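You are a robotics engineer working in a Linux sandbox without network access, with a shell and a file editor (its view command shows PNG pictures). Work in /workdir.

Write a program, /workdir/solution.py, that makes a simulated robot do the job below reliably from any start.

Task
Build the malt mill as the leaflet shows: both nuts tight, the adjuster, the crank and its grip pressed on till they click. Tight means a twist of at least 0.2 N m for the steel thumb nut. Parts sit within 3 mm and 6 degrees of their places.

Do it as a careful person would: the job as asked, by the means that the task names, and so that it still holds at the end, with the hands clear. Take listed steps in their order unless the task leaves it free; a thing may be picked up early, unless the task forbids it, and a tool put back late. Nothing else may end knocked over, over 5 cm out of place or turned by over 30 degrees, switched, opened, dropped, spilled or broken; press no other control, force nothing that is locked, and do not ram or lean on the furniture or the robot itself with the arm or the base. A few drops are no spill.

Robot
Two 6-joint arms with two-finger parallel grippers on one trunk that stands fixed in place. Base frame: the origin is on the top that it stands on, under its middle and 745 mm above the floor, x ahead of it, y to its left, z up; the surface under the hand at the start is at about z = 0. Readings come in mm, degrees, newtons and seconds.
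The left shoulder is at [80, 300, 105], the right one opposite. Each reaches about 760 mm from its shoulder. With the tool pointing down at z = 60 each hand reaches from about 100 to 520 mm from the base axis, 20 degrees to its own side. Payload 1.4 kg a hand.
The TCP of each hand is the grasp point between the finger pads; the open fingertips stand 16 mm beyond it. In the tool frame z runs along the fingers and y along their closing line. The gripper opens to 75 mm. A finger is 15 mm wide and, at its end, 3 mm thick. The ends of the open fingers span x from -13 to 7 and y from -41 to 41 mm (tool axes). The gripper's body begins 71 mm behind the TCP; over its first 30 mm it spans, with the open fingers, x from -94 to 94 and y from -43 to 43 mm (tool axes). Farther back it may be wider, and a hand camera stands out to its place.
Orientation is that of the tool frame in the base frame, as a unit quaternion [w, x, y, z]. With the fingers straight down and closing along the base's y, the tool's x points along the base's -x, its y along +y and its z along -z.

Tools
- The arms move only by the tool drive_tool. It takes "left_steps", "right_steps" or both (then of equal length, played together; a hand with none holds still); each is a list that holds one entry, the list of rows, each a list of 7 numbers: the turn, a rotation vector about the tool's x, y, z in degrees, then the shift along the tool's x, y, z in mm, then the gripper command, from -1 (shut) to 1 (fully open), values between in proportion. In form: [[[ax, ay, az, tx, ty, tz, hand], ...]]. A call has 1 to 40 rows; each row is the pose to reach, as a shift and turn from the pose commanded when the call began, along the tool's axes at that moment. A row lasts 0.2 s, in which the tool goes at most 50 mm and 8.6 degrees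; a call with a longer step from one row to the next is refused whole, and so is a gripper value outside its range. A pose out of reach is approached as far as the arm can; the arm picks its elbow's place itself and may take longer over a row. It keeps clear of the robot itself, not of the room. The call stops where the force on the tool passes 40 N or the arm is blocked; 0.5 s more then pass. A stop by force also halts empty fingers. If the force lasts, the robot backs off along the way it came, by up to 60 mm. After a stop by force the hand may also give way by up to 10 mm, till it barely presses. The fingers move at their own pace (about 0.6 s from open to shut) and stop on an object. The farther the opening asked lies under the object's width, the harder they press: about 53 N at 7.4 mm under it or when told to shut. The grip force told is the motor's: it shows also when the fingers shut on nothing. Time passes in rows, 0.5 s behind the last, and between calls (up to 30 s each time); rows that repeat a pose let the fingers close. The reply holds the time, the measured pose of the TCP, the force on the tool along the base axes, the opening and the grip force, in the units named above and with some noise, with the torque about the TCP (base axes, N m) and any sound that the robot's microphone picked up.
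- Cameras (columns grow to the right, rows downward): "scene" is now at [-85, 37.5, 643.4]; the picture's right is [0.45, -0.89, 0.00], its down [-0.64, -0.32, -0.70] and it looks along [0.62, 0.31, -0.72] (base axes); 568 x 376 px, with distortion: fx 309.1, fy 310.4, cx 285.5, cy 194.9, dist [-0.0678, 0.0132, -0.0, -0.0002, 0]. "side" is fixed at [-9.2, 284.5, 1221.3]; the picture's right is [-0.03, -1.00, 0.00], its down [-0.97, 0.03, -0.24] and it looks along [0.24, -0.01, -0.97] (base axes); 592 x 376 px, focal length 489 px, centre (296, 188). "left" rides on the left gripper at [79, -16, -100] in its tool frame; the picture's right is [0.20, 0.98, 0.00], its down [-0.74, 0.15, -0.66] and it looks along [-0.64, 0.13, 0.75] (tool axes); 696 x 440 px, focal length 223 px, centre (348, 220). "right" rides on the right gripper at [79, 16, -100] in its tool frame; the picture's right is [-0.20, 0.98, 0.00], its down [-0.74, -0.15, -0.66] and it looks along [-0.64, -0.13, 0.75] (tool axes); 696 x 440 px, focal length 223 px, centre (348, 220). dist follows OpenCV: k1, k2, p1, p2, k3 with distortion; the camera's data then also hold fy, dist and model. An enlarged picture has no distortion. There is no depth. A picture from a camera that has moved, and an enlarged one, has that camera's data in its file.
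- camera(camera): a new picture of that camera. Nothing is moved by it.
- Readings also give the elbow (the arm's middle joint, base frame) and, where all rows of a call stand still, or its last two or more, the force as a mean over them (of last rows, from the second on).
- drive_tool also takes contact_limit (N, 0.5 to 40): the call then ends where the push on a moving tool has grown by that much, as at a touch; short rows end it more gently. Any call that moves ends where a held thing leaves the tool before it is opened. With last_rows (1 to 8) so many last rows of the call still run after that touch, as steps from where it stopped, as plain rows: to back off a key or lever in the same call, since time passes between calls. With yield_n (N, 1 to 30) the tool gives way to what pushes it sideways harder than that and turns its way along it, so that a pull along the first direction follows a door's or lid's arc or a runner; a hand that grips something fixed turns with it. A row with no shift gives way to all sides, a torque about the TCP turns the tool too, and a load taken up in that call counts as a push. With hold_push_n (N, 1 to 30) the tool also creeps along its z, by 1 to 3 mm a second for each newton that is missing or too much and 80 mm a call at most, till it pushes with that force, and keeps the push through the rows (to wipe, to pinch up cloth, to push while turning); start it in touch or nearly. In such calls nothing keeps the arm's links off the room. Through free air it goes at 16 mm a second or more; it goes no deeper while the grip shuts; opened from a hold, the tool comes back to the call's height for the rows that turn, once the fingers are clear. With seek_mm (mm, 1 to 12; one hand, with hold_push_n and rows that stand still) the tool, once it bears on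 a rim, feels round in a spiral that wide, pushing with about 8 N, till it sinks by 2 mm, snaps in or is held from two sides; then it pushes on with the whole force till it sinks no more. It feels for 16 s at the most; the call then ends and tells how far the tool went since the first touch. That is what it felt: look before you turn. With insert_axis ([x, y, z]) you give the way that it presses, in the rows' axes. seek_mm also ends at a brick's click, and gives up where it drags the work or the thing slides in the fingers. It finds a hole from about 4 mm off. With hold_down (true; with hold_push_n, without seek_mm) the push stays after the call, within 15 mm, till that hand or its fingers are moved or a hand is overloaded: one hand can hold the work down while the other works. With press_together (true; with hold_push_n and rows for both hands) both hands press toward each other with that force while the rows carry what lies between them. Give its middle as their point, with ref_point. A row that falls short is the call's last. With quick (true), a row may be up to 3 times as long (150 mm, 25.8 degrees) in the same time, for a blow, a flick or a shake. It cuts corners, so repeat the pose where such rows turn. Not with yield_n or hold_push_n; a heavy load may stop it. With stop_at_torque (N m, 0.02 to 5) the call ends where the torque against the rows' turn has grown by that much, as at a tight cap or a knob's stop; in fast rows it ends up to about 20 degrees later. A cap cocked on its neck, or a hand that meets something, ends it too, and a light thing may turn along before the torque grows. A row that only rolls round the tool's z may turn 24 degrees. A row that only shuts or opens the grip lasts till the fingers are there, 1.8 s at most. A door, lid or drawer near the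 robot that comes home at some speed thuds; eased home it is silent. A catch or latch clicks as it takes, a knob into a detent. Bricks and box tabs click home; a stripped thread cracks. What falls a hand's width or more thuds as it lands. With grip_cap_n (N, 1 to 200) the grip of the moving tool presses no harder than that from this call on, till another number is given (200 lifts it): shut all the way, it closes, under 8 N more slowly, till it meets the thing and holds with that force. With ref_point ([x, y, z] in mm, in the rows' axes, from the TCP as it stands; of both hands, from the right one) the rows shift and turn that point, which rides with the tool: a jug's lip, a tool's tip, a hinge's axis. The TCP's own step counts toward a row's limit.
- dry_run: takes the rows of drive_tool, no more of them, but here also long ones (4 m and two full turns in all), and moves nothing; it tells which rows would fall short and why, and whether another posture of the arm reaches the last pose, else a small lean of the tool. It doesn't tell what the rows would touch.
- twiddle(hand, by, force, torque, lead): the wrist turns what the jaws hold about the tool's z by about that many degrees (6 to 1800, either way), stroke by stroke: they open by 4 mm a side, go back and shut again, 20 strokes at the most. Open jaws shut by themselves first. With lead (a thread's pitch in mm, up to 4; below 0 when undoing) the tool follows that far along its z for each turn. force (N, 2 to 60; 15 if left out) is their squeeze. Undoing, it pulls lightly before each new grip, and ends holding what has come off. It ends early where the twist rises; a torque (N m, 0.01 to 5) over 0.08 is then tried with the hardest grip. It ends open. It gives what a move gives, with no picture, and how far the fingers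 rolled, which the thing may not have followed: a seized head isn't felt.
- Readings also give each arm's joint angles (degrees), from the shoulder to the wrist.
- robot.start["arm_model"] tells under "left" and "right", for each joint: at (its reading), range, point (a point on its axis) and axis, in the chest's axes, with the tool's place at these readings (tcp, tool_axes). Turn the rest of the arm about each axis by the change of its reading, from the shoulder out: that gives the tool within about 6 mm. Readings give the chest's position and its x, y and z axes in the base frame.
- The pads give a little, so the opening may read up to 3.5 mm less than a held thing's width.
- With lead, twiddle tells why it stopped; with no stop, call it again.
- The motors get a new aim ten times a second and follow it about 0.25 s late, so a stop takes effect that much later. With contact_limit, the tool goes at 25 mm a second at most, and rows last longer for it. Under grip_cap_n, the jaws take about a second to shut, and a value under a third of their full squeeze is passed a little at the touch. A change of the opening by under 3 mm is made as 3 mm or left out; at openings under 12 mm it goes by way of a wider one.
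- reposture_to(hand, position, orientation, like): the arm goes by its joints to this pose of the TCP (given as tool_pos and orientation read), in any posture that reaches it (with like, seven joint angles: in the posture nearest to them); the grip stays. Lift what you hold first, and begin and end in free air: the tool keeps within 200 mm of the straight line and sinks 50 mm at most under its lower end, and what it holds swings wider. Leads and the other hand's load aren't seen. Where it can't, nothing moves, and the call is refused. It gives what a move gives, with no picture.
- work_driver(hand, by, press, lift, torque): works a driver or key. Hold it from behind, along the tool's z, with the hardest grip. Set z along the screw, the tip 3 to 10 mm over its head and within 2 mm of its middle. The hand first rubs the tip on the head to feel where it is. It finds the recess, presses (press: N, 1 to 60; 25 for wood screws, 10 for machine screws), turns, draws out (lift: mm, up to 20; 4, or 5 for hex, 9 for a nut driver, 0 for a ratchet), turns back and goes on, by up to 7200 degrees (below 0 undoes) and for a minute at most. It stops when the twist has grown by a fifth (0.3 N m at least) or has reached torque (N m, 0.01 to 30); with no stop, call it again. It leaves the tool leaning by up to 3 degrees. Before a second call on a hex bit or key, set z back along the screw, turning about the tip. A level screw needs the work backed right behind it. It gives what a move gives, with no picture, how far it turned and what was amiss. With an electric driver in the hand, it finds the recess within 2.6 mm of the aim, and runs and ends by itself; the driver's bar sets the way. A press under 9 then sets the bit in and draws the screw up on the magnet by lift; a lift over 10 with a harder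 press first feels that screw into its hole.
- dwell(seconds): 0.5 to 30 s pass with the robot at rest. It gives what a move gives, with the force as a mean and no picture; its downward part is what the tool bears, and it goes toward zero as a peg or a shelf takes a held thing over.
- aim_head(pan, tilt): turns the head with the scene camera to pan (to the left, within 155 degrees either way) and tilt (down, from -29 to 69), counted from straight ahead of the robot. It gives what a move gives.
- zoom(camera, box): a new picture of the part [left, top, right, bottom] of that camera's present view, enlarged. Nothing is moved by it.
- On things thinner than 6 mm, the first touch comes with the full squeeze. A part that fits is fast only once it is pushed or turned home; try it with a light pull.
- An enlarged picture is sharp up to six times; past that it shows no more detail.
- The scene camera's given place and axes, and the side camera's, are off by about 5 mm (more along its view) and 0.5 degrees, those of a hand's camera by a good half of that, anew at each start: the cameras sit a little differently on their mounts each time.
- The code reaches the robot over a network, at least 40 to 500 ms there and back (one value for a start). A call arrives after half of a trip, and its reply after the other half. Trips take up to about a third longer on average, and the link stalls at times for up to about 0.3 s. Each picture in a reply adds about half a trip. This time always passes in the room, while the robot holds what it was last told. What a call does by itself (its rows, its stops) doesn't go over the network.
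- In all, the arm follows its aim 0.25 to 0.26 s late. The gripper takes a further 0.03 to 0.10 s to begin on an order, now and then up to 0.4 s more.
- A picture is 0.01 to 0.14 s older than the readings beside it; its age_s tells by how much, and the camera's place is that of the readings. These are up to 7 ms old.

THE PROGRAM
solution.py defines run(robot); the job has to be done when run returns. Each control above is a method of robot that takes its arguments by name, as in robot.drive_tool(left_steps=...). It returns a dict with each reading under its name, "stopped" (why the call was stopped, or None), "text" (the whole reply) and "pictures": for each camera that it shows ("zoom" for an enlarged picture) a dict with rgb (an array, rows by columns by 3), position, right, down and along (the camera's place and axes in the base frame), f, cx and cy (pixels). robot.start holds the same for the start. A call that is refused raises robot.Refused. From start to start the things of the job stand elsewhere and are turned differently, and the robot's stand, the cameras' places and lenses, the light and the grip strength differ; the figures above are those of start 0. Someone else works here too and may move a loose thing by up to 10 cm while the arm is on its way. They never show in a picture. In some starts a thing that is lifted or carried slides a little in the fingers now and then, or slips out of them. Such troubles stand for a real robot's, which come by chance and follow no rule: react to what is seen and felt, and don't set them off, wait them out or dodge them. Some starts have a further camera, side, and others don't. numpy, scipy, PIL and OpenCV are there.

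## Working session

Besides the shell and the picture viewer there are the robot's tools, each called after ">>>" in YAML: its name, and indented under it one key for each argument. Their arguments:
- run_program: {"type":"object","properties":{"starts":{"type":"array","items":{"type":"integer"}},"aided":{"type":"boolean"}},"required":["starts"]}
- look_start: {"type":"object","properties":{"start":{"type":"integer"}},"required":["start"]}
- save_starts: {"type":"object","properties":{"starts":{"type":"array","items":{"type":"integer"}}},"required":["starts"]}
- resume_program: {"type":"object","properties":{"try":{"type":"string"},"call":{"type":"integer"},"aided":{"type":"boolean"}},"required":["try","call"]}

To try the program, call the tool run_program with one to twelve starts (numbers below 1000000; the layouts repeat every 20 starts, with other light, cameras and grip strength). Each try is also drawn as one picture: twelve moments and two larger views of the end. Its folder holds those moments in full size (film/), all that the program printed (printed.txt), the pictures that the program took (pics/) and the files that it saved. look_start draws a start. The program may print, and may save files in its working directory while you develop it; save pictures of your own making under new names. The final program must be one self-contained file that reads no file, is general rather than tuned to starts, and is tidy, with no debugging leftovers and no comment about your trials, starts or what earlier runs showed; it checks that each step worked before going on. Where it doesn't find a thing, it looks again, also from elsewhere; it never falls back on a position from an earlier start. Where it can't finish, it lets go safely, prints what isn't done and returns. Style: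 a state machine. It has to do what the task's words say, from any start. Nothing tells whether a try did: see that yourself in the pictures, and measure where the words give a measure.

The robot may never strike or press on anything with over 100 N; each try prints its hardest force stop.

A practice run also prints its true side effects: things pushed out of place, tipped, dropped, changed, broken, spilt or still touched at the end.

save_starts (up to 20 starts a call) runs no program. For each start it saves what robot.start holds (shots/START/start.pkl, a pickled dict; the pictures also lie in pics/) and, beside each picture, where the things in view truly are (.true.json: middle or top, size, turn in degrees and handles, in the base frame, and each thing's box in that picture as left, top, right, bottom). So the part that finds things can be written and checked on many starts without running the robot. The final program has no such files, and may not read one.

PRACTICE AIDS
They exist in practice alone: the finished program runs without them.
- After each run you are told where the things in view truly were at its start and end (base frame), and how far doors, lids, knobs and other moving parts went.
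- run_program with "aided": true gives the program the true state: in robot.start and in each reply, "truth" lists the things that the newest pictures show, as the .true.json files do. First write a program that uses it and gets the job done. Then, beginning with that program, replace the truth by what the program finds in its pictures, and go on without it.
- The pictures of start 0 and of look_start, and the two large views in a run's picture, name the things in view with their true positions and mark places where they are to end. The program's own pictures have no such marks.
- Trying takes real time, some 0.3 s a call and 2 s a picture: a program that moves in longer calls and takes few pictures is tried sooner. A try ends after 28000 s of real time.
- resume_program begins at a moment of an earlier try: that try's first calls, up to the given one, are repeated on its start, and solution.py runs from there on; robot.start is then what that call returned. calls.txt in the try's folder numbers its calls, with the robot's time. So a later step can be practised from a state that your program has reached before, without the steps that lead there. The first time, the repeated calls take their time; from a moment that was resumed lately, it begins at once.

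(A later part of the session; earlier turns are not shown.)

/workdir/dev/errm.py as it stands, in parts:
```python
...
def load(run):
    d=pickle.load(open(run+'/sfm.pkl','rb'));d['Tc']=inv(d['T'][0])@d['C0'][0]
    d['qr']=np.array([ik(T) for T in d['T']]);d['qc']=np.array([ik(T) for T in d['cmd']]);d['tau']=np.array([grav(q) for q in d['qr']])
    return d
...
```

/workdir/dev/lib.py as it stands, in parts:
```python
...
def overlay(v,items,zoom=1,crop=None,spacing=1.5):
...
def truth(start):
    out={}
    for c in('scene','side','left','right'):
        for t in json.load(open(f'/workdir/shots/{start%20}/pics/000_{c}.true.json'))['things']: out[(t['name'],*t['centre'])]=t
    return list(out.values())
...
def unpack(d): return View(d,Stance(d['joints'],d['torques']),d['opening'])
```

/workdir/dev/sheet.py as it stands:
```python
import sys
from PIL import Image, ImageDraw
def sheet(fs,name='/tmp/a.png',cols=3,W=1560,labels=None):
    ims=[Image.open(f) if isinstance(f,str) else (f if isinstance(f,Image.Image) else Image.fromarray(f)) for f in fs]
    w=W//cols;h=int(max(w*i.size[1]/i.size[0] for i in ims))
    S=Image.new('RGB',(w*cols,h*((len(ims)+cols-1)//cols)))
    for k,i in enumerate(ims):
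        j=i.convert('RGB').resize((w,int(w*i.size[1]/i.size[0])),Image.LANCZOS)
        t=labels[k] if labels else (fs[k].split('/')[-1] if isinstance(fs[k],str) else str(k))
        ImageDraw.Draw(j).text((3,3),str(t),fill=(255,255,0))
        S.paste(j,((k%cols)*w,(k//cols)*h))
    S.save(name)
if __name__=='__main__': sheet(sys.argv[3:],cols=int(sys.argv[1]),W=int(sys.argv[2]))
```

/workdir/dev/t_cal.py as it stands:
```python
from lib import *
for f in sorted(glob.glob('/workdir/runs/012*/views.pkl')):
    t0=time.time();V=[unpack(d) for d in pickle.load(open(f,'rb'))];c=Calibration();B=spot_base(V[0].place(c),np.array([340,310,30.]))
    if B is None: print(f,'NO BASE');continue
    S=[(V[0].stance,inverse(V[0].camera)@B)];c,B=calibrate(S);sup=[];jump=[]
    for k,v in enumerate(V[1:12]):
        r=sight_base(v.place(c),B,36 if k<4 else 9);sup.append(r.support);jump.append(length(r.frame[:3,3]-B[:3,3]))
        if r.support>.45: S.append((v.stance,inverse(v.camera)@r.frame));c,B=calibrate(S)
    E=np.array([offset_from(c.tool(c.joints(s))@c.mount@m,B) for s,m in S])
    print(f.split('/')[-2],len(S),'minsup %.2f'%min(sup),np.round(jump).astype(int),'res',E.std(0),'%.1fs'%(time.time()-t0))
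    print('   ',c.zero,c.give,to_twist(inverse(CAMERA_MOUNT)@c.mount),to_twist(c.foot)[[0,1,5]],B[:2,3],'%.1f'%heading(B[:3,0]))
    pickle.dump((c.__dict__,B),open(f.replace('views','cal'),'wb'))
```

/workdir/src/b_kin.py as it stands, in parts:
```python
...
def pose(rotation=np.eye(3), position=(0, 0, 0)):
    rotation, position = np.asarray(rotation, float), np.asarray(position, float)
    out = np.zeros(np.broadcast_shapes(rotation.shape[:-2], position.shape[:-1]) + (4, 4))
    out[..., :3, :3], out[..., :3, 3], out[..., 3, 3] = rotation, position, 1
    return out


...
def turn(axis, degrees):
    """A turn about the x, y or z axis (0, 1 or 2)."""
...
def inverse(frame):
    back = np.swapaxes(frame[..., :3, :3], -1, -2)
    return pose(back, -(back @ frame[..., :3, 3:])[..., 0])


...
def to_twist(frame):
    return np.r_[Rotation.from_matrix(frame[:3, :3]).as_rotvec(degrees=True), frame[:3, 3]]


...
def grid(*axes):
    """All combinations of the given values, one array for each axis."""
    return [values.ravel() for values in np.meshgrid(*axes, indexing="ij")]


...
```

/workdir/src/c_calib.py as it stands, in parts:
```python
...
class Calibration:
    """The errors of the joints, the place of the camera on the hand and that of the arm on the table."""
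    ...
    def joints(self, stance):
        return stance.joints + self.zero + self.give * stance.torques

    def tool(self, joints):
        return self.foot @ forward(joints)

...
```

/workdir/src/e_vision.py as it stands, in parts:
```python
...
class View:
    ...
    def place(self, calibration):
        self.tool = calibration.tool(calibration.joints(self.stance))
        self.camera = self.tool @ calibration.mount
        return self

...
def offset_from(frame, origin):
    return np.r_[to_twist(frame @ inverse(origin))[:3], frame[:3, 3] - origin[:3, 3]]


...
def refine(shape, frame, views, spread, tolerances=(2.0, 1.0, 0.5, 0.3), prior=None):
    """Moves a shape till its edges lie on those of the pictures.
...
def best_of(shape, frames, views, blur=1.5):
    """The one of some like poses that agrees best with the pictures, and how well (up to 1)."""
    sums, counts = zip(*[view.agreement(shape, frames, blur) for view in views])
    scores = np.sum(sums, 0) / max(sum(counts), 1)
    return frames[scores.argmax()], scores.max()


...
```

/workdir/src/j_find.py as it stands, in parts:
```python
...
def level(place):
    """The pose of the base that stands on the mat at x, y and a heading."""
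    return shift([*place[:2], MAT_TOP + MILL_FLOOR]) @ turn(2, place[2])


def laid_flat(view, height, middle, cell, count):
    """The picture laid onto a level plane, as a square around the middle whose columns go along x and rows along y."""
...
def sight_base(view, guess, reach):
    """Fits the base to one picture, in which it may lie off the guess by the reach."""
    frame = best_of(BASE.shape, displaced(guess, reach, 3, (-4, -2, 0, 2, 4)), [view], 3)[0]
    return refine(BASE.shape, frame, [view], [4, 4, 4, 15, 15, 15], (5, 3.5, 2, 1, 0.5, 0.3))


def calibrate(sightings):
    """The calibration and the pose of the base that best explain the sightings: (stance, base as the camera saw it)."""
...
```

View /workdir/start0/pics/000_scene.png

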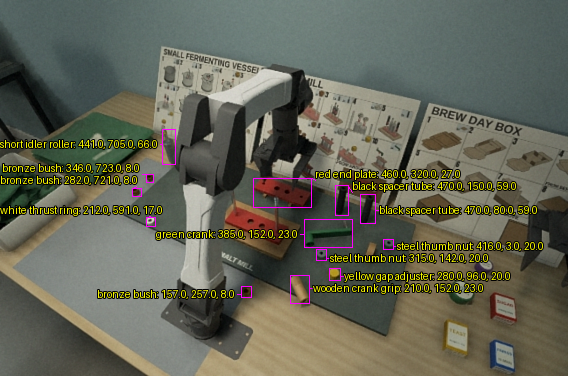

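```bash
cd /workdir/dev && python -c "
from lib import *
print(truth(0)[0]); print([t for t in truth(0) if 'crank' in t['name']])
for s in range(20):
    T=truth(s);d={}
    for t in T:
        n=t['name'].split()[-1] if 'roller' not in t['name'] else t['name'].split()[0]
        d.setdefault(n,[]).append('%d,%d,%d/%d/%d'%(*t['centre'],t.get('yaw',0),t.get('tilt',0)))
    print(s,' | '.join(k+' '+' '.join(v) for k,v in sorted(d.items()) if k not in('tube','plate')))
"
```

```text
{'name': 'bronze bush', 'centre': [223.0, 427.0, 20.0], 'size': [22.0, 22.0, 16.0], 'yaw': -158.0, 'tilt': 0, 'foot_top_z': [12.0, 29.0]}
[{'name': 'green crank', 'centre': [385.0, 152.0, 23.0], 'size': [122.0, 22.0, 68.0], 'yaw': 121.0, 'tilt': 90, 'foot_top_z': [12.0, 34.0]}, {'name': 'wooden crank grip', 'centre': [210.0, 152.0, 23.0], 'size': [23.0, 23.0, 60.0], 'yaw': -42.0, 'tilt': 90, 'foot_top_z': [9.0, 37.0]}]
0 adjuster 280,96,20/-120/0 | bush 223,427,20/-158/0 282,721,8/109/180 157,257,8/-17/0 346,723,8/170/0 | crank 385,152,23/121/90 | grip 210,152,23/-42/90 | long 510,682,28/155/90 | nut 315,142,20/-142/0 416,3,20/116/0 | ring 212,591,17/-49/0 394,576,17/-33/0 | short 441,705,66/-70/0
1 adjuster 285,76,20/-177/0 | bush 210,488,20/-38/0 226,380,20/-32/0 373,532,20/-87/0 275,613,20/-130/0 | crank 385,117,23/62/90 | grip 429,-88,11/33/90 | long 467,652,28/-101/90 | nut 311,175,20/19/0 292,22,20/43/0 | ring 230,720,5/90/0 182,756,5/-113/0 | short 473,461,28/67/90
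2 adjuster 299,43,20/152/0 | bush 215,726,8/-75/180 302,451,20/-155/0 391,505,20/-126/0 298,498,20/162/0 | carton 365,-270,11/-86/0 | crank 399,80,23/-69/90 | grip 154,11,11/167/90 | long 467,640,28/93/90 | nut 297,129,20/-64/0 334,185,20/-38/0 | ring 229,456,17/-12/0 | short 444,699,66/-112/0
3 adjuster 287,50,20/76/0 | bush 241,516,20/-69/0 332,481,20/-114/0 391,474,20/29/0 390,685,20/36/0 | crank 380,35,46/-25/0 | grip 444,-36,23/-120/90 | long 393,425,32/141/85 | nut 292,182,20/106/0 294,105,20/3/0 | ring 343,763,5/-33/0 213,461,17/104/0 | short 478,673,28/100/90
4 adjuster 330,20,20/-143/0 | bush 201,704,8/-104/0 303,452,20/117/0 287,676,20/103/0 297,633,20/64/0 | crank 370,80,46/90/0 | grip 208,70,24/176/90 | long 477,645,28/97/90 | nut 292,172,20/-104/0 411,112,20/103/0 | ring 404,479,17/121/0 355,460,17/-68/0 | short 448,699,66/-28/0
5 adjuster 421,11,20/165/0 | bush 323,667,20/-56/0 328,465,20/8/0 229,440,20/-68/0 386,482,20/145/0 | crank 261,72,23/-8/90 | grip 442,193,23/107/90 | long 469,468,28/110/90 | nut 398,139,20/80/0 321,27,20/-67/0 | ring 404,658,17/79/0 263,545,17/65/0 | short 539,636,16/1/90
6 adjuster 285,144,20/156/0 | bush 366,658,20/-51/0 211,703,10/-176/90 414,587,20/70/0 343,461,20/131/0 | crank 370,80,46/90/0 | grip 204,153,23/-7/90 | long 540,425,16/5/90 | nut 248,60,20/-158/0 410,109,20/-106/0 | ring 335,508,17/-124/0 151,307,5/54/0 | short 446,698,66/-69/0
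7 adjuster 312,40,20/90/0 | bush 234,468,20/-127/0 394,711,8/47/0 394,526,20/22/0 217,335,20/28/0 | crank 394,155,23/122/90 | grip 150,121,12/-46/90 | long 521,484,28/-24/90 | nut 278,164,20/71/0 278,81,20/-36/0 | ring 345,559,17/-17/0 278,677,17/82/0 | short 430,735,16/-30/89
8 adjuster 417,168,20/-126/0 | bush 355,689,20/-24/0 391,545,20/86/0 205,726,8/27/0 425,700,10/13/73 | crank 338,105,23/-158/90 | grip 512,59,23/34/90 | long 455,612,46/0/90 | nut 248,83,20/45/0 326,12,20/-134/0 | ring 231,408,17/-63/0 248,599,17/-152/0 | short 545,677,16/180/90
9 adjuster 444,27,20/89/0 | bush 339,636,20/-32/0 268,458,20/-150/0 418,603,20/-22/0 429,497,20/64/0 | carton 365,-270,11/-86/0 | crank 366,155,23/-141/90 | grip 485,-38,24/-72/90 | long 509,481,28/3/90 | nut 279,152,20/178/0 282,99,20/-22/0 | ring 335,471,17/-2/0 | short 481,639,28/60/90
10 adjuster 314,55,20/-65/0 | bush 262,579,20/-107/0 368,609,20/24/0 232,260,20/-46/0 238,651,20/30/0 | crank 413,95,23/-80/90 | grip 151,38,11/54/90 | long 482,434,28/68/90 | nut 337,135,20/179/0 255,135,20/-15/0 | ring 418,674,17/139/0 382,465,17/146/0 | short 363,518,28/-91/90
11 adjuster 300,160,20/-86/0 | bush 250,732,8/-157/0 182,707,8/98/0 345,659,20/121/0 412,470,20/10/0 | crank 382,79,23/12/90 | grip 180,-5,17/-75/105 | long 438,697,72/13/0 | nut 362,158,20/-10/0 412,3,20/-17/0 | ring 241,526,17/-14/0 319,522,17/-8/0 | short 469,455,28/-80/90
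12 adjuster 283,176,20/31/0 | bush 359,666,20/-1/0 189,632,20/-1/0 372,446,20/-122/0 | crank 320,80,46/90/0 | grip 86,66,11/-17/90 | long 458,634,28/35/90 | nut 257,82,20/-114/0 271,32,20/-25/0 | pot 410,-225,12/-90/0 | ring 196,572,17/-31/0 274,727,5/49/0 | short 459,579,28/-146/90
13 adjuster 422,51,20/13/0 | bush 187,712,8/-150/0 298,471,20/97/0 230,281,20/-156/0 246,678,20/-101/0 | crank 370,80,46/90/0 | grip 208,122,23/-3/90 | long 446,641,30/-105/99 | nut 416,108,20/163/0 295,122,20/104/0 | ring 323,676,17/35/0 390,715,5/151/180 | short 502,658,28/61/90
14 adjuster 338,172,20/30/0 | bush 354,467,20/112/0 289,686,20/-2/0 401,680,20/96/0 308,468,20/87/0 | crank 273,75,23/65/90 | grip 446,204,24/41/90 | long 476,444,28/86/90 | nut 429,54,20/1/0 417,124,20/169/0 | ring 111,725,5/-63/0 232,570,17/-70/0 | short 455,653,28/-87/90
15 adjuster 332,113,20/-18/0 | bush 355,498,20/-19/0 211,358,20/77/0 418,469,20/-6/0 271,610,20/-3/0 | crank 370,80,46/90/0 | grip 511,175,23/-121/90 | long 444,668,28/-71/90 | nut 416,167,20/-61/0 292,44,20/61/0 | ring 257,555,17/-88/0 337,627,17/143/0 | short 540,514,16/1/90
16 adjuster 310,48,20/-74/0 | bush 411,531,20/96/0 226,643,20/39/0 271,674,20/-4/0 350,491,20/16/0 | crank 408,80,23/93/90 | grip 476,-43,23/12/90 | long 540,536,16/1/90 | nut 342,102,20/-9/0 297,99,20/-31/0 | ring 419,600,17/177/0 213,300,17/130/0 | short 468,661,28/96/90
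17 adjuster 262,48,20/59/0 | bush 219,302,20/38/0 227,700,9/-40/72 360,667,20/-43/0 301,727,8/179/180 | crank 372,149,23/92/90 | grip 207,150,23/-40/90 | long 463,411,34/2/83 | nut 321,157,20/-79/0 429,168,20/151/0 | ring 359,577,17/82/0 282,532,17/-142/0 | short 471,676,28/126/90
18 adjuster 326,184,20/-59/0 | bush 390,643,20/-168/0 266,636,20/113/0 411,470,20/96/0 312,665,20/-147/0 | crank 360,116,23/-154/90 | grip 489,-90,12/-117/90 | long 475,441,28/-75/90 | nut 271,172,20/46/0 275,74,20/-104/0 | ring 158,738,5/102/0 358,484,17/2/0 | short 501,627,28/-145/90
19 adjuster 336,183,20/129/0 | bush 393,624,20/-15/0 284,721,8/-106/0 413,546,20/137/0 297,627,20/157/0 | crank 335,60,23/76/90 | grip 501,201,24/-91/90 | long 460,443,28/-125/90 | nut 275,47,20/32/0 420,137,20/-94/0 | ring 232,505,17/126/0 402,494,17/-84/0 | short 488,641,28/28/90
```

```bash
cd /workdir/dev && cat sheet.py && python -c "
from lib import *
ims=[]
for s in (0,57,22,12):
    V=[unpack(d) for d in pickle.load(open(f'/workdir/runs/012_start{s}/views.pkl','rb'))];v=V[0].place(Calibration())
    flat,corner=laid_flat(v,41,np.array([340,310,30.]),2,300)
    red, green, blue = np.moveaxis(np.nan_to_num(flat), -1, 0)
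    mask = (red > 1.12 * green + 8) & (green - blue < 0.45 * (red - green))
    ims+=[cv2.resize(np.nan_to_num(flat).astype('u1'),None,fx=1.5,fy=1.5),cv2.resize(np.dstack([mask*255]*3).astype('u1'),None,fx=1.5,fy=1.5)]
cv2.imwrite('/tmp/a.png',np.vstack([np.hstack(ims[:4]),np.hstack(ims[4:])])[...,::-1])
"
```

```text
import sys
from PIL import Image, ImageDraw
def sheet(fs,name='/tmp/a.png',cols=3,W=1560,labels=None):
    ims=[Image.open(f) if isinstance(f,str) else (f if isinstance(f,Image.Image) else Image.fromarray(f)) for f in fs]
    w=W//cols;h=int(max(w*i.size[1]/i.size[0] for i in ims))
    S=Image.new('RGB',(w*cols,h*((len(ims)+cols-1)//cols)))
    for k,i in enumerate(ims):
        j=i.convert('RGB').resize((w,int(w*i.size[1]/i.size[0])),Image.LANCZOS)
        t=labels[k] if labels else (fs[k].split('/')[-1] if isinstance(fs[k],str) else str(k))
        ImageDraw.Draw(j).text((3,3),str(t),fill=(255,255,0))
        S.paste(j,((k%cols)*w,(k//cols)*h))
    S.save(name)
if __name__=='__main__': sheet(sys.argv[3:],cols=int(sys.argv[1]),W=int(sys.argv[2]))
```

View /tmp/a.png

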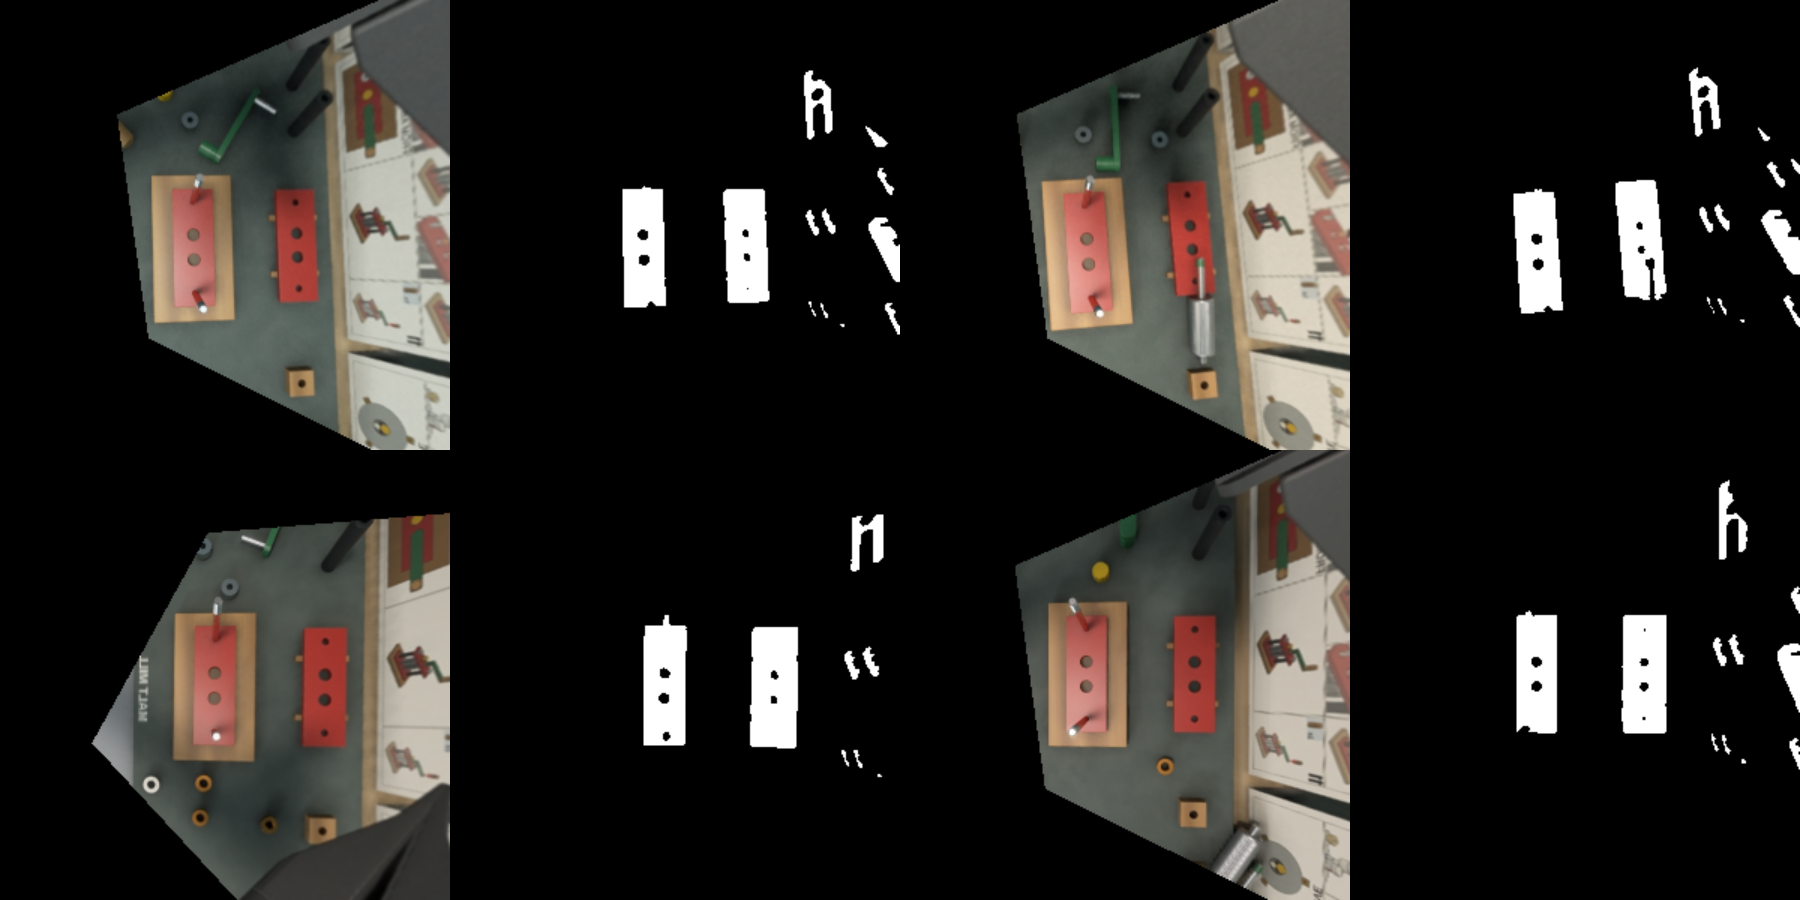

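```bash
cd /workdir/dev && cat > t1.py <<'E'
from lib import *
ims=[]
for f in sorted(glob.glob('/workdir/runs/012*/views.pkl')):
    V=[unpack(d) for d in pickle.load(open(f,'rb'))];view=V[0].place(Calibration())
    flat, corner = laid_flat(view, MAT_TOP + MILL_FLOOR, np.array([340,310,30.]), 2, 300)
    red, green, blue = np.moveaxis(np.nan_to_num(flat), -1, 0)
    mask = (red > 1.12 * green + 8) & (green - blue < 0.45 * (red - green))
    mask = cv2.morphologyEx(mask.astype(np.uint8), cv2.MORPH_OPEN, np.ones((3, 3)))
    out=[]
    for contour in cv2.findContours(mask, cv2.RETR_EXTERNAL, cv2.CHAIN_APPROX_NONE)[0]:
        centre, sides, angle = cv2.minAreaRect(contour)
        if 50 < max(sides) < 110 and 18 < min(sides) < 45:
            angle = (angle + 90 * (sides[1] > sides[0])) % 180
            guess = level([*corner[:2] + 2 * np.array(centre), angle]);r=sight_base(view, guess, 18);out.append((round(r.support,2),np.round(to_twist(r.frame@turn(2,-90)))))
            if r.support>.3 and len(ims)<4 and r.support<.5: ims.append(overlay(view,[(BASE.shape,r.frame)],2,1.2,4))
    print(f.split('/')[-2],'grain %.2f'%view.grain,out)
sheet(ims,cols=2)
E
python t1.py
```

```text
012_start0 grain 1.32 [(np.float64(0.27), array([ -1.,   1.,  -3., 443., 338.,  21.])), (np.float64(0.4), array([  1.,   2.,  -1., 298., 341.,  44.]))]
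012_start12 grain 0.87 [(np.float64(0.24), array([ -1.,  -1.,  -0., 433., 309.,  40.])), (np.float64(0.6), array([ -0.,  -3.,   0., 288., 308.,  37.]))]
012_start22 grain 0.86 [(np.float64(0.31), array([ -1.,  -3.,   0., 470., 328.,  49.])), (np.float64(0.59), array([  2.,  -3.,   1., 326., 324.,  49.]))]
012_start29 grain 1.02 [(np.float64(0.58), array([  1.,  -3.,  -3., 323., 343.,  32.])), (np.float64(0.29), array([ -0.,  -3.,  -4., 468., 335.,  34.]))]
012_start3 grain 1.79 [(np.float64(0.32), array([ -2.,   1.,   0., 449., 319.,  28.])), (np.float64(0.65), array([  0.,   2.,   1., 304., 315.,  43.]))]
012_start38 grain 1.53 [(np.float64(0.32), array([  2.,   0.,   3., 462., 335.,  33.])), (np.float64(0.63), array([  2.,   0.,   3., 317., 328.,  39.]))]
012_start45 grain 1.67 [(np.float64(0.34), array([ -2.,   0.,  -0., 455., 308.,  26.])), (np.float64(0.65), array([ -1.,   2.,  -0., 311., 308.,  39.]))]
012_start57 grain 1.55 [(np.float64(0.32), array([  1.,   3.,  -4., 290., 347.,  49.])), (np.float64(0.26), array([  1.,   2.,  -5., 435., 327.,  21.]))]
012_start66 grain 1.23 [(np.float64(0.29), array([ -1.,  -0.,   2., 469., 305.,  29.])), (np.float64(0.64), array([ -3.,  -1.,   1., 325., 303.,  30.]))]
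012_start8 grain 1.42 [(np.float64(0.31), array([ -1.,  -0.,   0., 457., 323.,  33.])), (np.float64(0.67), array([  0.,   1.,   0., 313., 321.,  44.]))]
```

View /tmp/a.png

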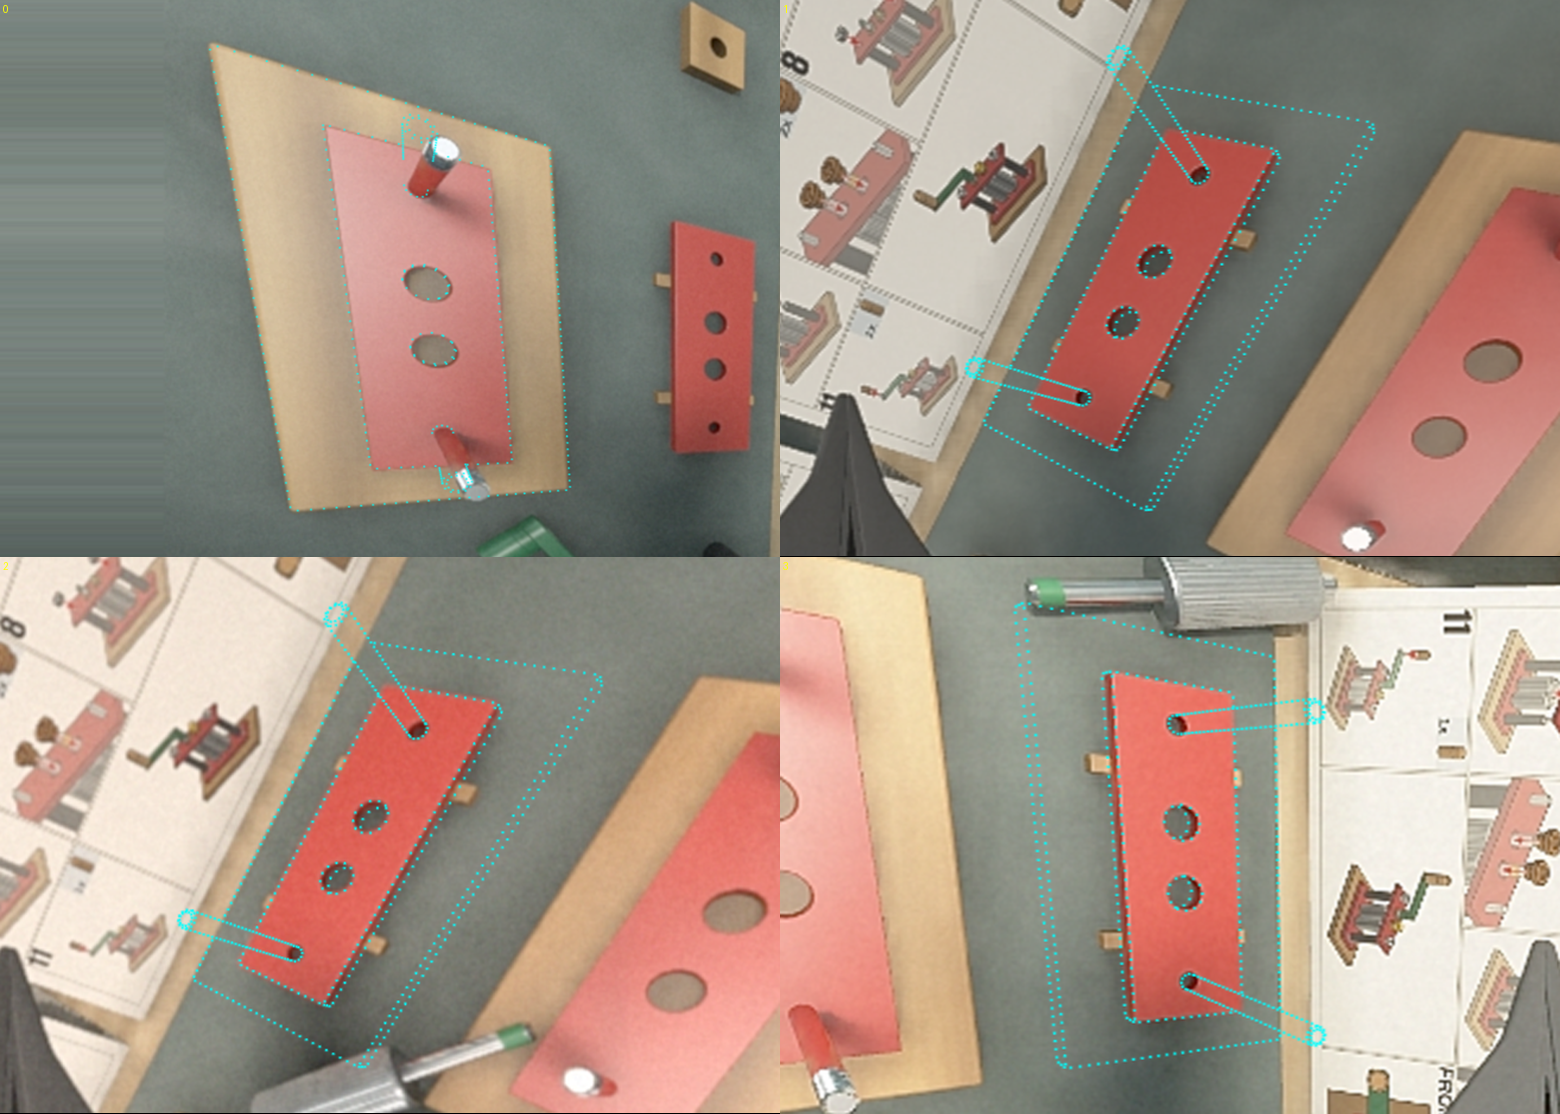

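```bash
cd /workdir && cat >> src/e_vision.py <<'E'


def tipped(frame, reach, step):
    """The frame tipped about its origin by all multiples of the step within the reach."""
    angles = np.arange(-(reach // step), reach // step + 1) * step
    x, y = grid(angles, angles)
    return pose((turn(0, x) @ turn(1, y))[:, :3, :3] @ frame[:3, :3], frame[:3, 3])
E
python - <<'E'
p='/workdir/src/j_find.py';s=open(p).read()
s=s.replace("""    return refine(BASE.shape, frame, [view], [4, 4, 4, 15, 15, 15], (5, 3.5, 2, 1, 0.5, 0.3))
""","""    frame = refine(BASE.shape, frame, [view], [2, 2, 4, 15, 15, 15], (5, 3.5, 2)).frame
    frame = best_of(BASE.shape, tipped(frame, 7, 0.7), [view], 1.5)[0]
    return refine(BASE.shape, frame, [view], [4, 4, 4, 15, 15, 15], (2, 1.2, 0.8, 0.5, 0.3))
""")
open(p,'w').write(s)
E
cd dev && python t_cal.py
```

```text
012_start0 12 minsup 0.52 [3 1 2 2 7 3 2 2 1 5 2] res [0.4  0.15 0.32 1.14 0.94 1.33] 2.3s
    [ 0.    0.79 -0.67 -2.53  0.28  2.01] [0.   0.03 0.02 0.26 1.16 1.16] [-0.15 -0.1  -0.21 -0.12  1.87  5.46] [-0.06 -1.19 -2.07] [325.5 318.6] 90.2
012_start12 12 minsup 0.60 [4 7 1 3 2 3 0 2 3 1 1] res [0.13 0.15 0.11 0.47 0.66 0.41] 2.0s
    [ 0.    0.4   0.11  3.55 -1.08 -0.29] [0.   0.03 0.02 0.4  0.91 0.91] [ 0.05 -0.24  0.02 -3.81 -1.68 -6.95] [-0.29 -0.99 -2.77] [248.8  319.06] 89.5
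012_start22 12 minsup 0.56 [7 2 3 2 2 3 2 5 2 1 1] res [0.21 0.18 0.09 0.75 0.49 1.14] 2.1s
    [ 0.    0.33  0.3   3.74  2.38 -2.23] [0.   0.04 0.01 0.23 1.18 1.18] [-0.08 -0.08  0.12 -1.36  2.36 -1.63] [-0.37 -1.   -2.54] [297.33 326.97] 90.5
012_start29 12 minsup 0.56 [5 1 2 1 2 1 1 1 2 1 0] res [0.09 0.07 0.11 0.33 0.41 0.31] 1.8s
    [ 0.   -0.21  0.71  1.03  1.57  4.4 ] [0.   0.03 0.01 0.25 0.97 0.97] [-0.07  0.17 -0.03 -1.03 -1.31  0.62] [-0.01 -0.59 -0.72] [308.61 320.33] 90.4
012_start3 12 minsup 0.49 [6 2 2 1 1 1 1 2 0 1 1] res [0.08 0.08 0.09 0.24 0.3  0.4 ] 1.8s
    [ 0.    0.63  0.33  0.34 -1.21 -1.71] [0.   0.03 0.01 0.26 0.87 0.87] [-0.17 -0.27 -0.09 -1.56  0.39  6.34] [-0.   -1.22 -2.37] [310.23 318.4 ] 89.9
012_start38 12 minsup 0.56 [9 3 3 1 4 2 1 1 1 4 2] res [0.16 0.14 0.17 0.69 0.74 0.73] 1.8s
    [ 0.    0.04  0.22 -2.16 -3.15 -2.87] [0.   0.04 0.03 0.34 1.14 1.14] [-0.31  0.04  0.18  0.27 -0.5  -1.07] [ 0.14 -0.73 -0.68] [322.03 313.88] 89.0
012_start45 12 minsup 0.53 [2 4 1 1 2 2 0 3 1 1 1] res [0.1  0.1  0.11 0.36 0.55 0.5 ] 1.8s
    [ 0.    0.13 -0.22 -1.13  0.62  0.03] [0.   0.03 0.02 0.35 0.84 0.84] [-0.12 -0.31 -0.07 -3.95  0.74  1.32] [-0.26 -0.7  -0.27] [319.89 321.97] 90.2
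012_start57 12 minsup 0.51 [8 2 4 2 2 2 2 1 1 3 2] res [0.17 0.11 0.1  0.41 0.62 0.59] 2.1s
    [ 0.    0.28  0.12 -1.87  0.44  5.49] [0.   0.04 0.03 0.33 1.   1.  ] [-0.    0.2  -0.25  2.16 -0.18  7.7 ] [-0.17 -0.85  0.85] [320.16 317.4 ] 90.0
012_start66 12 minsup 0.50 [3 4 2 1 1 1 0 4 1 1 1] res [0.11 0.08 0.12 0.23 0.67 0.81] 1.9s
    [ 0.    0.16  0.59  0.97  1.57 -1.82] [0.   0.03 0.02 0.3  1.2  1.2 ] [-0.04 -0.02  0.13 -0.93  1.33 -6.29] [ 0.05 -0.81 -0.96] [307.13 324.27] 90.4
012_start8 12 minsup 0.48 [6 2 1 2 1 1 1 1 1 0 0] res [0.07 0.1  0.09 0.29 0.33 0.3 ] 1.7s
    [ 0.    0.19  0.49  0.52  0.1  -1.11] [0.   0.03 0.01 0.31 0.89 0.89] [ 0.28 -0.2  -0.22  1.89  0.73  2.15] [ 0.01 -0.89 -1.54] [310.09 320.88] 90.1
```

```bash
cd /workdir/dev && cat > t2.py <<'E'
from lib import *
ims=[];lab=[]
for s in (0,22,38):
    f=f'/workdir/runs/012_start{s}/views.pkl';D=pickle.load(open(f,'rb'));V=[unpack(d) for d in D];cd,B=pickle.load(open(f.replace('views','cal'),'rb'));c=Calibration(**cd)
    S=[]
    for v in V[:12]:
        r=sight_base(v.place(c),B,6);S.append((v.stance,inverse(v.camera)@r.frame));v.r=r
    c,B=calibrate(S)
    print(s)
    for v,(st,m),d in zip(V,S,D):
        e=offset_from(c.tool(c.joints(st))@c.mount@m,B);sd=np.sqrt(np.diag(np.linalg.inv(v.r.information)))
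        print(' %.2f'%v.r.support,e,'sd',sd,np.round(st.joints),d['ways'].astype(int))
        if np.abs(e[:3]).max()>.35 and len(ims)<6: ims.append(overlay(v,[(BASE.shape,v.r.frame)],2,1.1,4))
sheet(ims,cols=3)
E
python t2.py
```

```text
0
 0.64 [ 0.21  0.07 -0.17 -0.14  0.47 -0.36] sd [0.07 0.04 0.04 0.04 0.08 0.31] [ 23.  -1.  73.  79. 132. -74.] [ 1 -1  1 -1  1 -1]
 0.61 [-0.04 -0.06 -0.05  0.23  0.12  0.44] sd [0.06 0.05 0.04 0.05 0.1  0.23] [ -8.  -8.  86.  77.  89. -96.] [-1 -1  1 -1 -1 -1]
 0.52 [-0.19 -0.08  0.14  0.72 -0.05  0.63] sd [0.06 0.06 0.04 0.06 0.08 0.18] [-10. -38. 123.  46.  87. -99.] [-1 -1  1 -1 -1 -1]
 0.62 [ 0.89  0.22 -0.08  0.07  1.93 -0.71] sd [0.04 0.05 0.05 0.06 0.05 0.2 ] [  37.  -40.  108.   79.  109. -109.] [ 1 -1 -1  1  1 -1]
 0.64 [ 0.39 -0.06  0.04  0.07  0.43  0.98] sd [0.05 0.05 0.04 0.06 0.06 0.18] [ 45. -36. 131.  37. 151. -98.] [ 1  1  1 -1  1  1]
 0.68 [-0.92  0.12  1.05 -3.42 -1.25 -4.19] sd [0.05 0.07 0.06 0.09 0.06 0.18] [ 73. -34. 130.  78. 157. -57.] [ 1  1 -1  1  1  1]
 0.61 [ 0.05 -0.13 -0.01  0.26 -0.48  0.07] sd [0.04 0.06 0.05 0.08 0.06 0.12] [ 10. -18. 101.  80.  74. -12.] [-1  1 -1  1 -1  1]
 0.63 [ 0.03 -0.1  -0.04  0.36 -0.04  0.48] sd [0.05 0.05 0.03 0.04 0.09 0.2 ] [ -4. -35. 127.  34.  72.  79.] [-1 -1  1 -1 -1  1]
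 0.57 [ 0.1  -0.07  0.32 -0.01  1.23  0.28] sd [0.04 0.04 0.04 0.05 0.05 0.2 ] [ -4. -25.  98.  72. 106. 103.] [ 1  1 -1  1  1  1]
 0.60 [-0.06 -0.13  0.03  0.7   0.21  0.33] sd [0.05 0.04 0.05 0.06 0.06 0.18] [-42. -33. 120.  79.  55. 108.] [-1 -1  1  1 -1  1]
 0.64 [-0.22  0.36 -0.2  -1.86 -1.58 -1.45] sd [0.04 0.05 0.05 0.07 0.05 0.17] [-70. -46. 138.  33.  22.  95.] [-1 -1  1 -1 -1 -1]
 0.67 [-0.13  0.08 -0.1  -0.37 -0.8  -0.22] sd [0.05 0.04 0.04 0.05 0.1  0.23] [-49.   9.  90.  81.  35.  42.] [ 1  1 -1  1  1 -1]
22
 0.71 [-0.02 -0.04 -0.09 -0.03 -0.16  0.19] sd [0.07 0.05 0.06 0.06 0.1  0.31] [-46.  -1.  81.  71.  37.  60.] [ 1 -1  1 -1 -1  1]
 0.56 [-0.27 -0.09  0.01  0.24 -0.5   0.65] sd [0.04 0.05 0.04 0.05 0.05 0.18] [-23. -43. 125.  42.  65.  73.] [ 1 -1  1 -1  1  1]
 0.59 [-0.13 -0.15 -0.01 -0.33 -0.26 -0.16] sd [0.06 0.1  0.06 0.1  0.07 0.18] [-44. -31. 119.  73.  31.  10.] [-1  1 -1  1 -1 -1]
 0.64 [-0.01  0.43 -0.19 -2.05  0.09 -1.47] sd [0.04 0.05 0.05 0.06 0.05 0.16] [-70. -46. 138.  33.  22.  95.] [-1 -1  1 -1 -1  1]
 0.66 [ 0.02 -0.07  0.    0.11 -0.26  0.37] sd [0.08 0.09 0.06 0.09 0.08 0.16] [  1. -16. 102.  78.  70.  14.] [ 1  1 -1  1  1 -1]
 0.66 [ 0.27  0.02  0.05 -0.    0.58  0.35] sd [0.04 0.04 0.04 0.04 0.16 0.23] [ 11. -27.  97.  67. 119.  85.] [ 1 -1 -1 -1  1  1]
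 0.67 [-0.02 -0.08  0.04  0.29 -0.05  0.16] sd [0.06 0.08 0.05 0.07 0.06 0.22] [ 21. -18. 107.  72. 144. -43.] [ 1  1  1  1  1 -1]
 0.65 [ 0.36 -0.12 -0.09  0.94  0.75  0.53] sd [0.05 0.05 0.04 0.05 0.07 0.2 ] [ 45. -37. 132.  36. 151. -98.] [ 1 -1  1 -1  1 -1]
 0.69 [-0.08  0.4   0.16 -0.57 -1.14 -3.61] sd [0.06 0.06 0.06 0.09 0.07 0.19] [ 73. -33. 130.  79. 156. -54.] [ 1  1 -1  1  1  1]
 0.70 [ 0.44  0.02 -0.05  1.03  0.3  -0.44] sd [0.04 0.04 0.05 0.05 0.06 0.22] [  37.  -40.  108.   80.  109. -109.] [-1 -1 -1  1 -1 -1]
 0.61 [-0.17 -0.01  0.01 -0.01  0.02  0.34] sd [0.06 0.05 0.04 0.05 0.08 0.19] [-10. -38. 123.  45.  87. -99.] [-1  1  1 -1 -1  1]
 0.64 [-0.01  0.11  0.15 -0.37  0.43 -0.21] sd [0.04 0.04 0.04 0.05 0.07 0.18] [  5.  10.  72.  80. 108. -67.] [ 1  1 -1  1  1  1]
38
 0.63 [ 0.05  0.02  0.06  0.07  0.79 -0.75] sd [0.07 0.05 0.05 0.05 0.09 0.32] [ 23.  -1.  73.  79. 133. -73.] [ 1 -1  1 -1  1 -1]
 0.67 [-0.04  0.03  0.05 -0.17  0.33  0.23] sd [0.06 0.04 0.04 0.05 0.09 0.21] [ -8.  -9.  87.  77.  89. -96.] [-1 -1  1 -1 -1 -1]
 0.56 [-0.06  0.02 -0.11 -0.01 -0.23  0.78] sd [0.06 0.06 0.04 0.06 0.08 0.19] [-10. -38. 123.  45.  87. -99.] [-1 -1  1 -1 -1 -1]
 0.62 [ 0.53  0.2   0.12  0.68  0.89 -0.99] sd [0.04 0.05 0.05 0.06 0.05 0.21] [  37.  -41.  108.   80.  110. -109.] [ 1 -1 -1  1  1 -1]
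 0.66 [ 0.08 -0.1   0.1   0.54  0.36  0.53] sd [0.05 0.05 0.04 0.05 0.06 0.19] [ 45. -36. 131.  37. 151. -98.] [ 1  1  1 -1  1  1]
 0.67 [ 0.05  0.3  -0.26 -0.48 -1.68 -1.55] sd [0.05 0.07 0.06 0.1  0.07 0.17] [ 74. -33. 130.  79. 157. -55.] [ 1  1 -1  1  1  1]
 0.62 [-0.06 -0.19  0.09  0.44 -0.31  0.18] sd [0.04 0.06 0.06 0.08 0.05 0.11] [ 10. -17. 101.  81.  74. -12.] [-1  1 -1  1 -1  1]
 0.58 [ 0.06 -0.09 -0.35  0.84 -0.28  0.58] sd [0.05 0.05 0.04 0.05 0.09 0.19] [ -4. -35. 127.  34.  72.  79.] [-1 -1  1 -1 -1  1]
 0.59 [-0.03 -0.12  0.28  0.02  0.82  0.53] sd [0.05 0.04 0.04 0.05 0.04 0.19] [ -4. -24.  98.  73. 106. 103.] [ 1  1 -1  1  1  1]
 0.57 [-0.04 -0.14  0.01 -0.05  0.06  0.37] sd [0.05 0.04 0.05 0.06 0.06 0.19] [-42. -34. 120.  79.  56. 108.] [-1 -1  1  1 -1  1]
 0.65 [-0.12  0.13 -0.18 -1.66 -1.05 -0.93] sd [0.04 0.05 0.05 0.07 0.05 0.17] [-70. -46. 138.  34.  22.  94.] [-1 -1  1 -1 -1 -1]
 0.62 [-0.11  0.05  0.02 -1.01 -0.34 -0.03] sd [0.05 0.04 0.04 0.05 0.1  0.22] [-49.   9.  91.  81.  35.  42.] [ 1  1 -1  1  1 -1]
```

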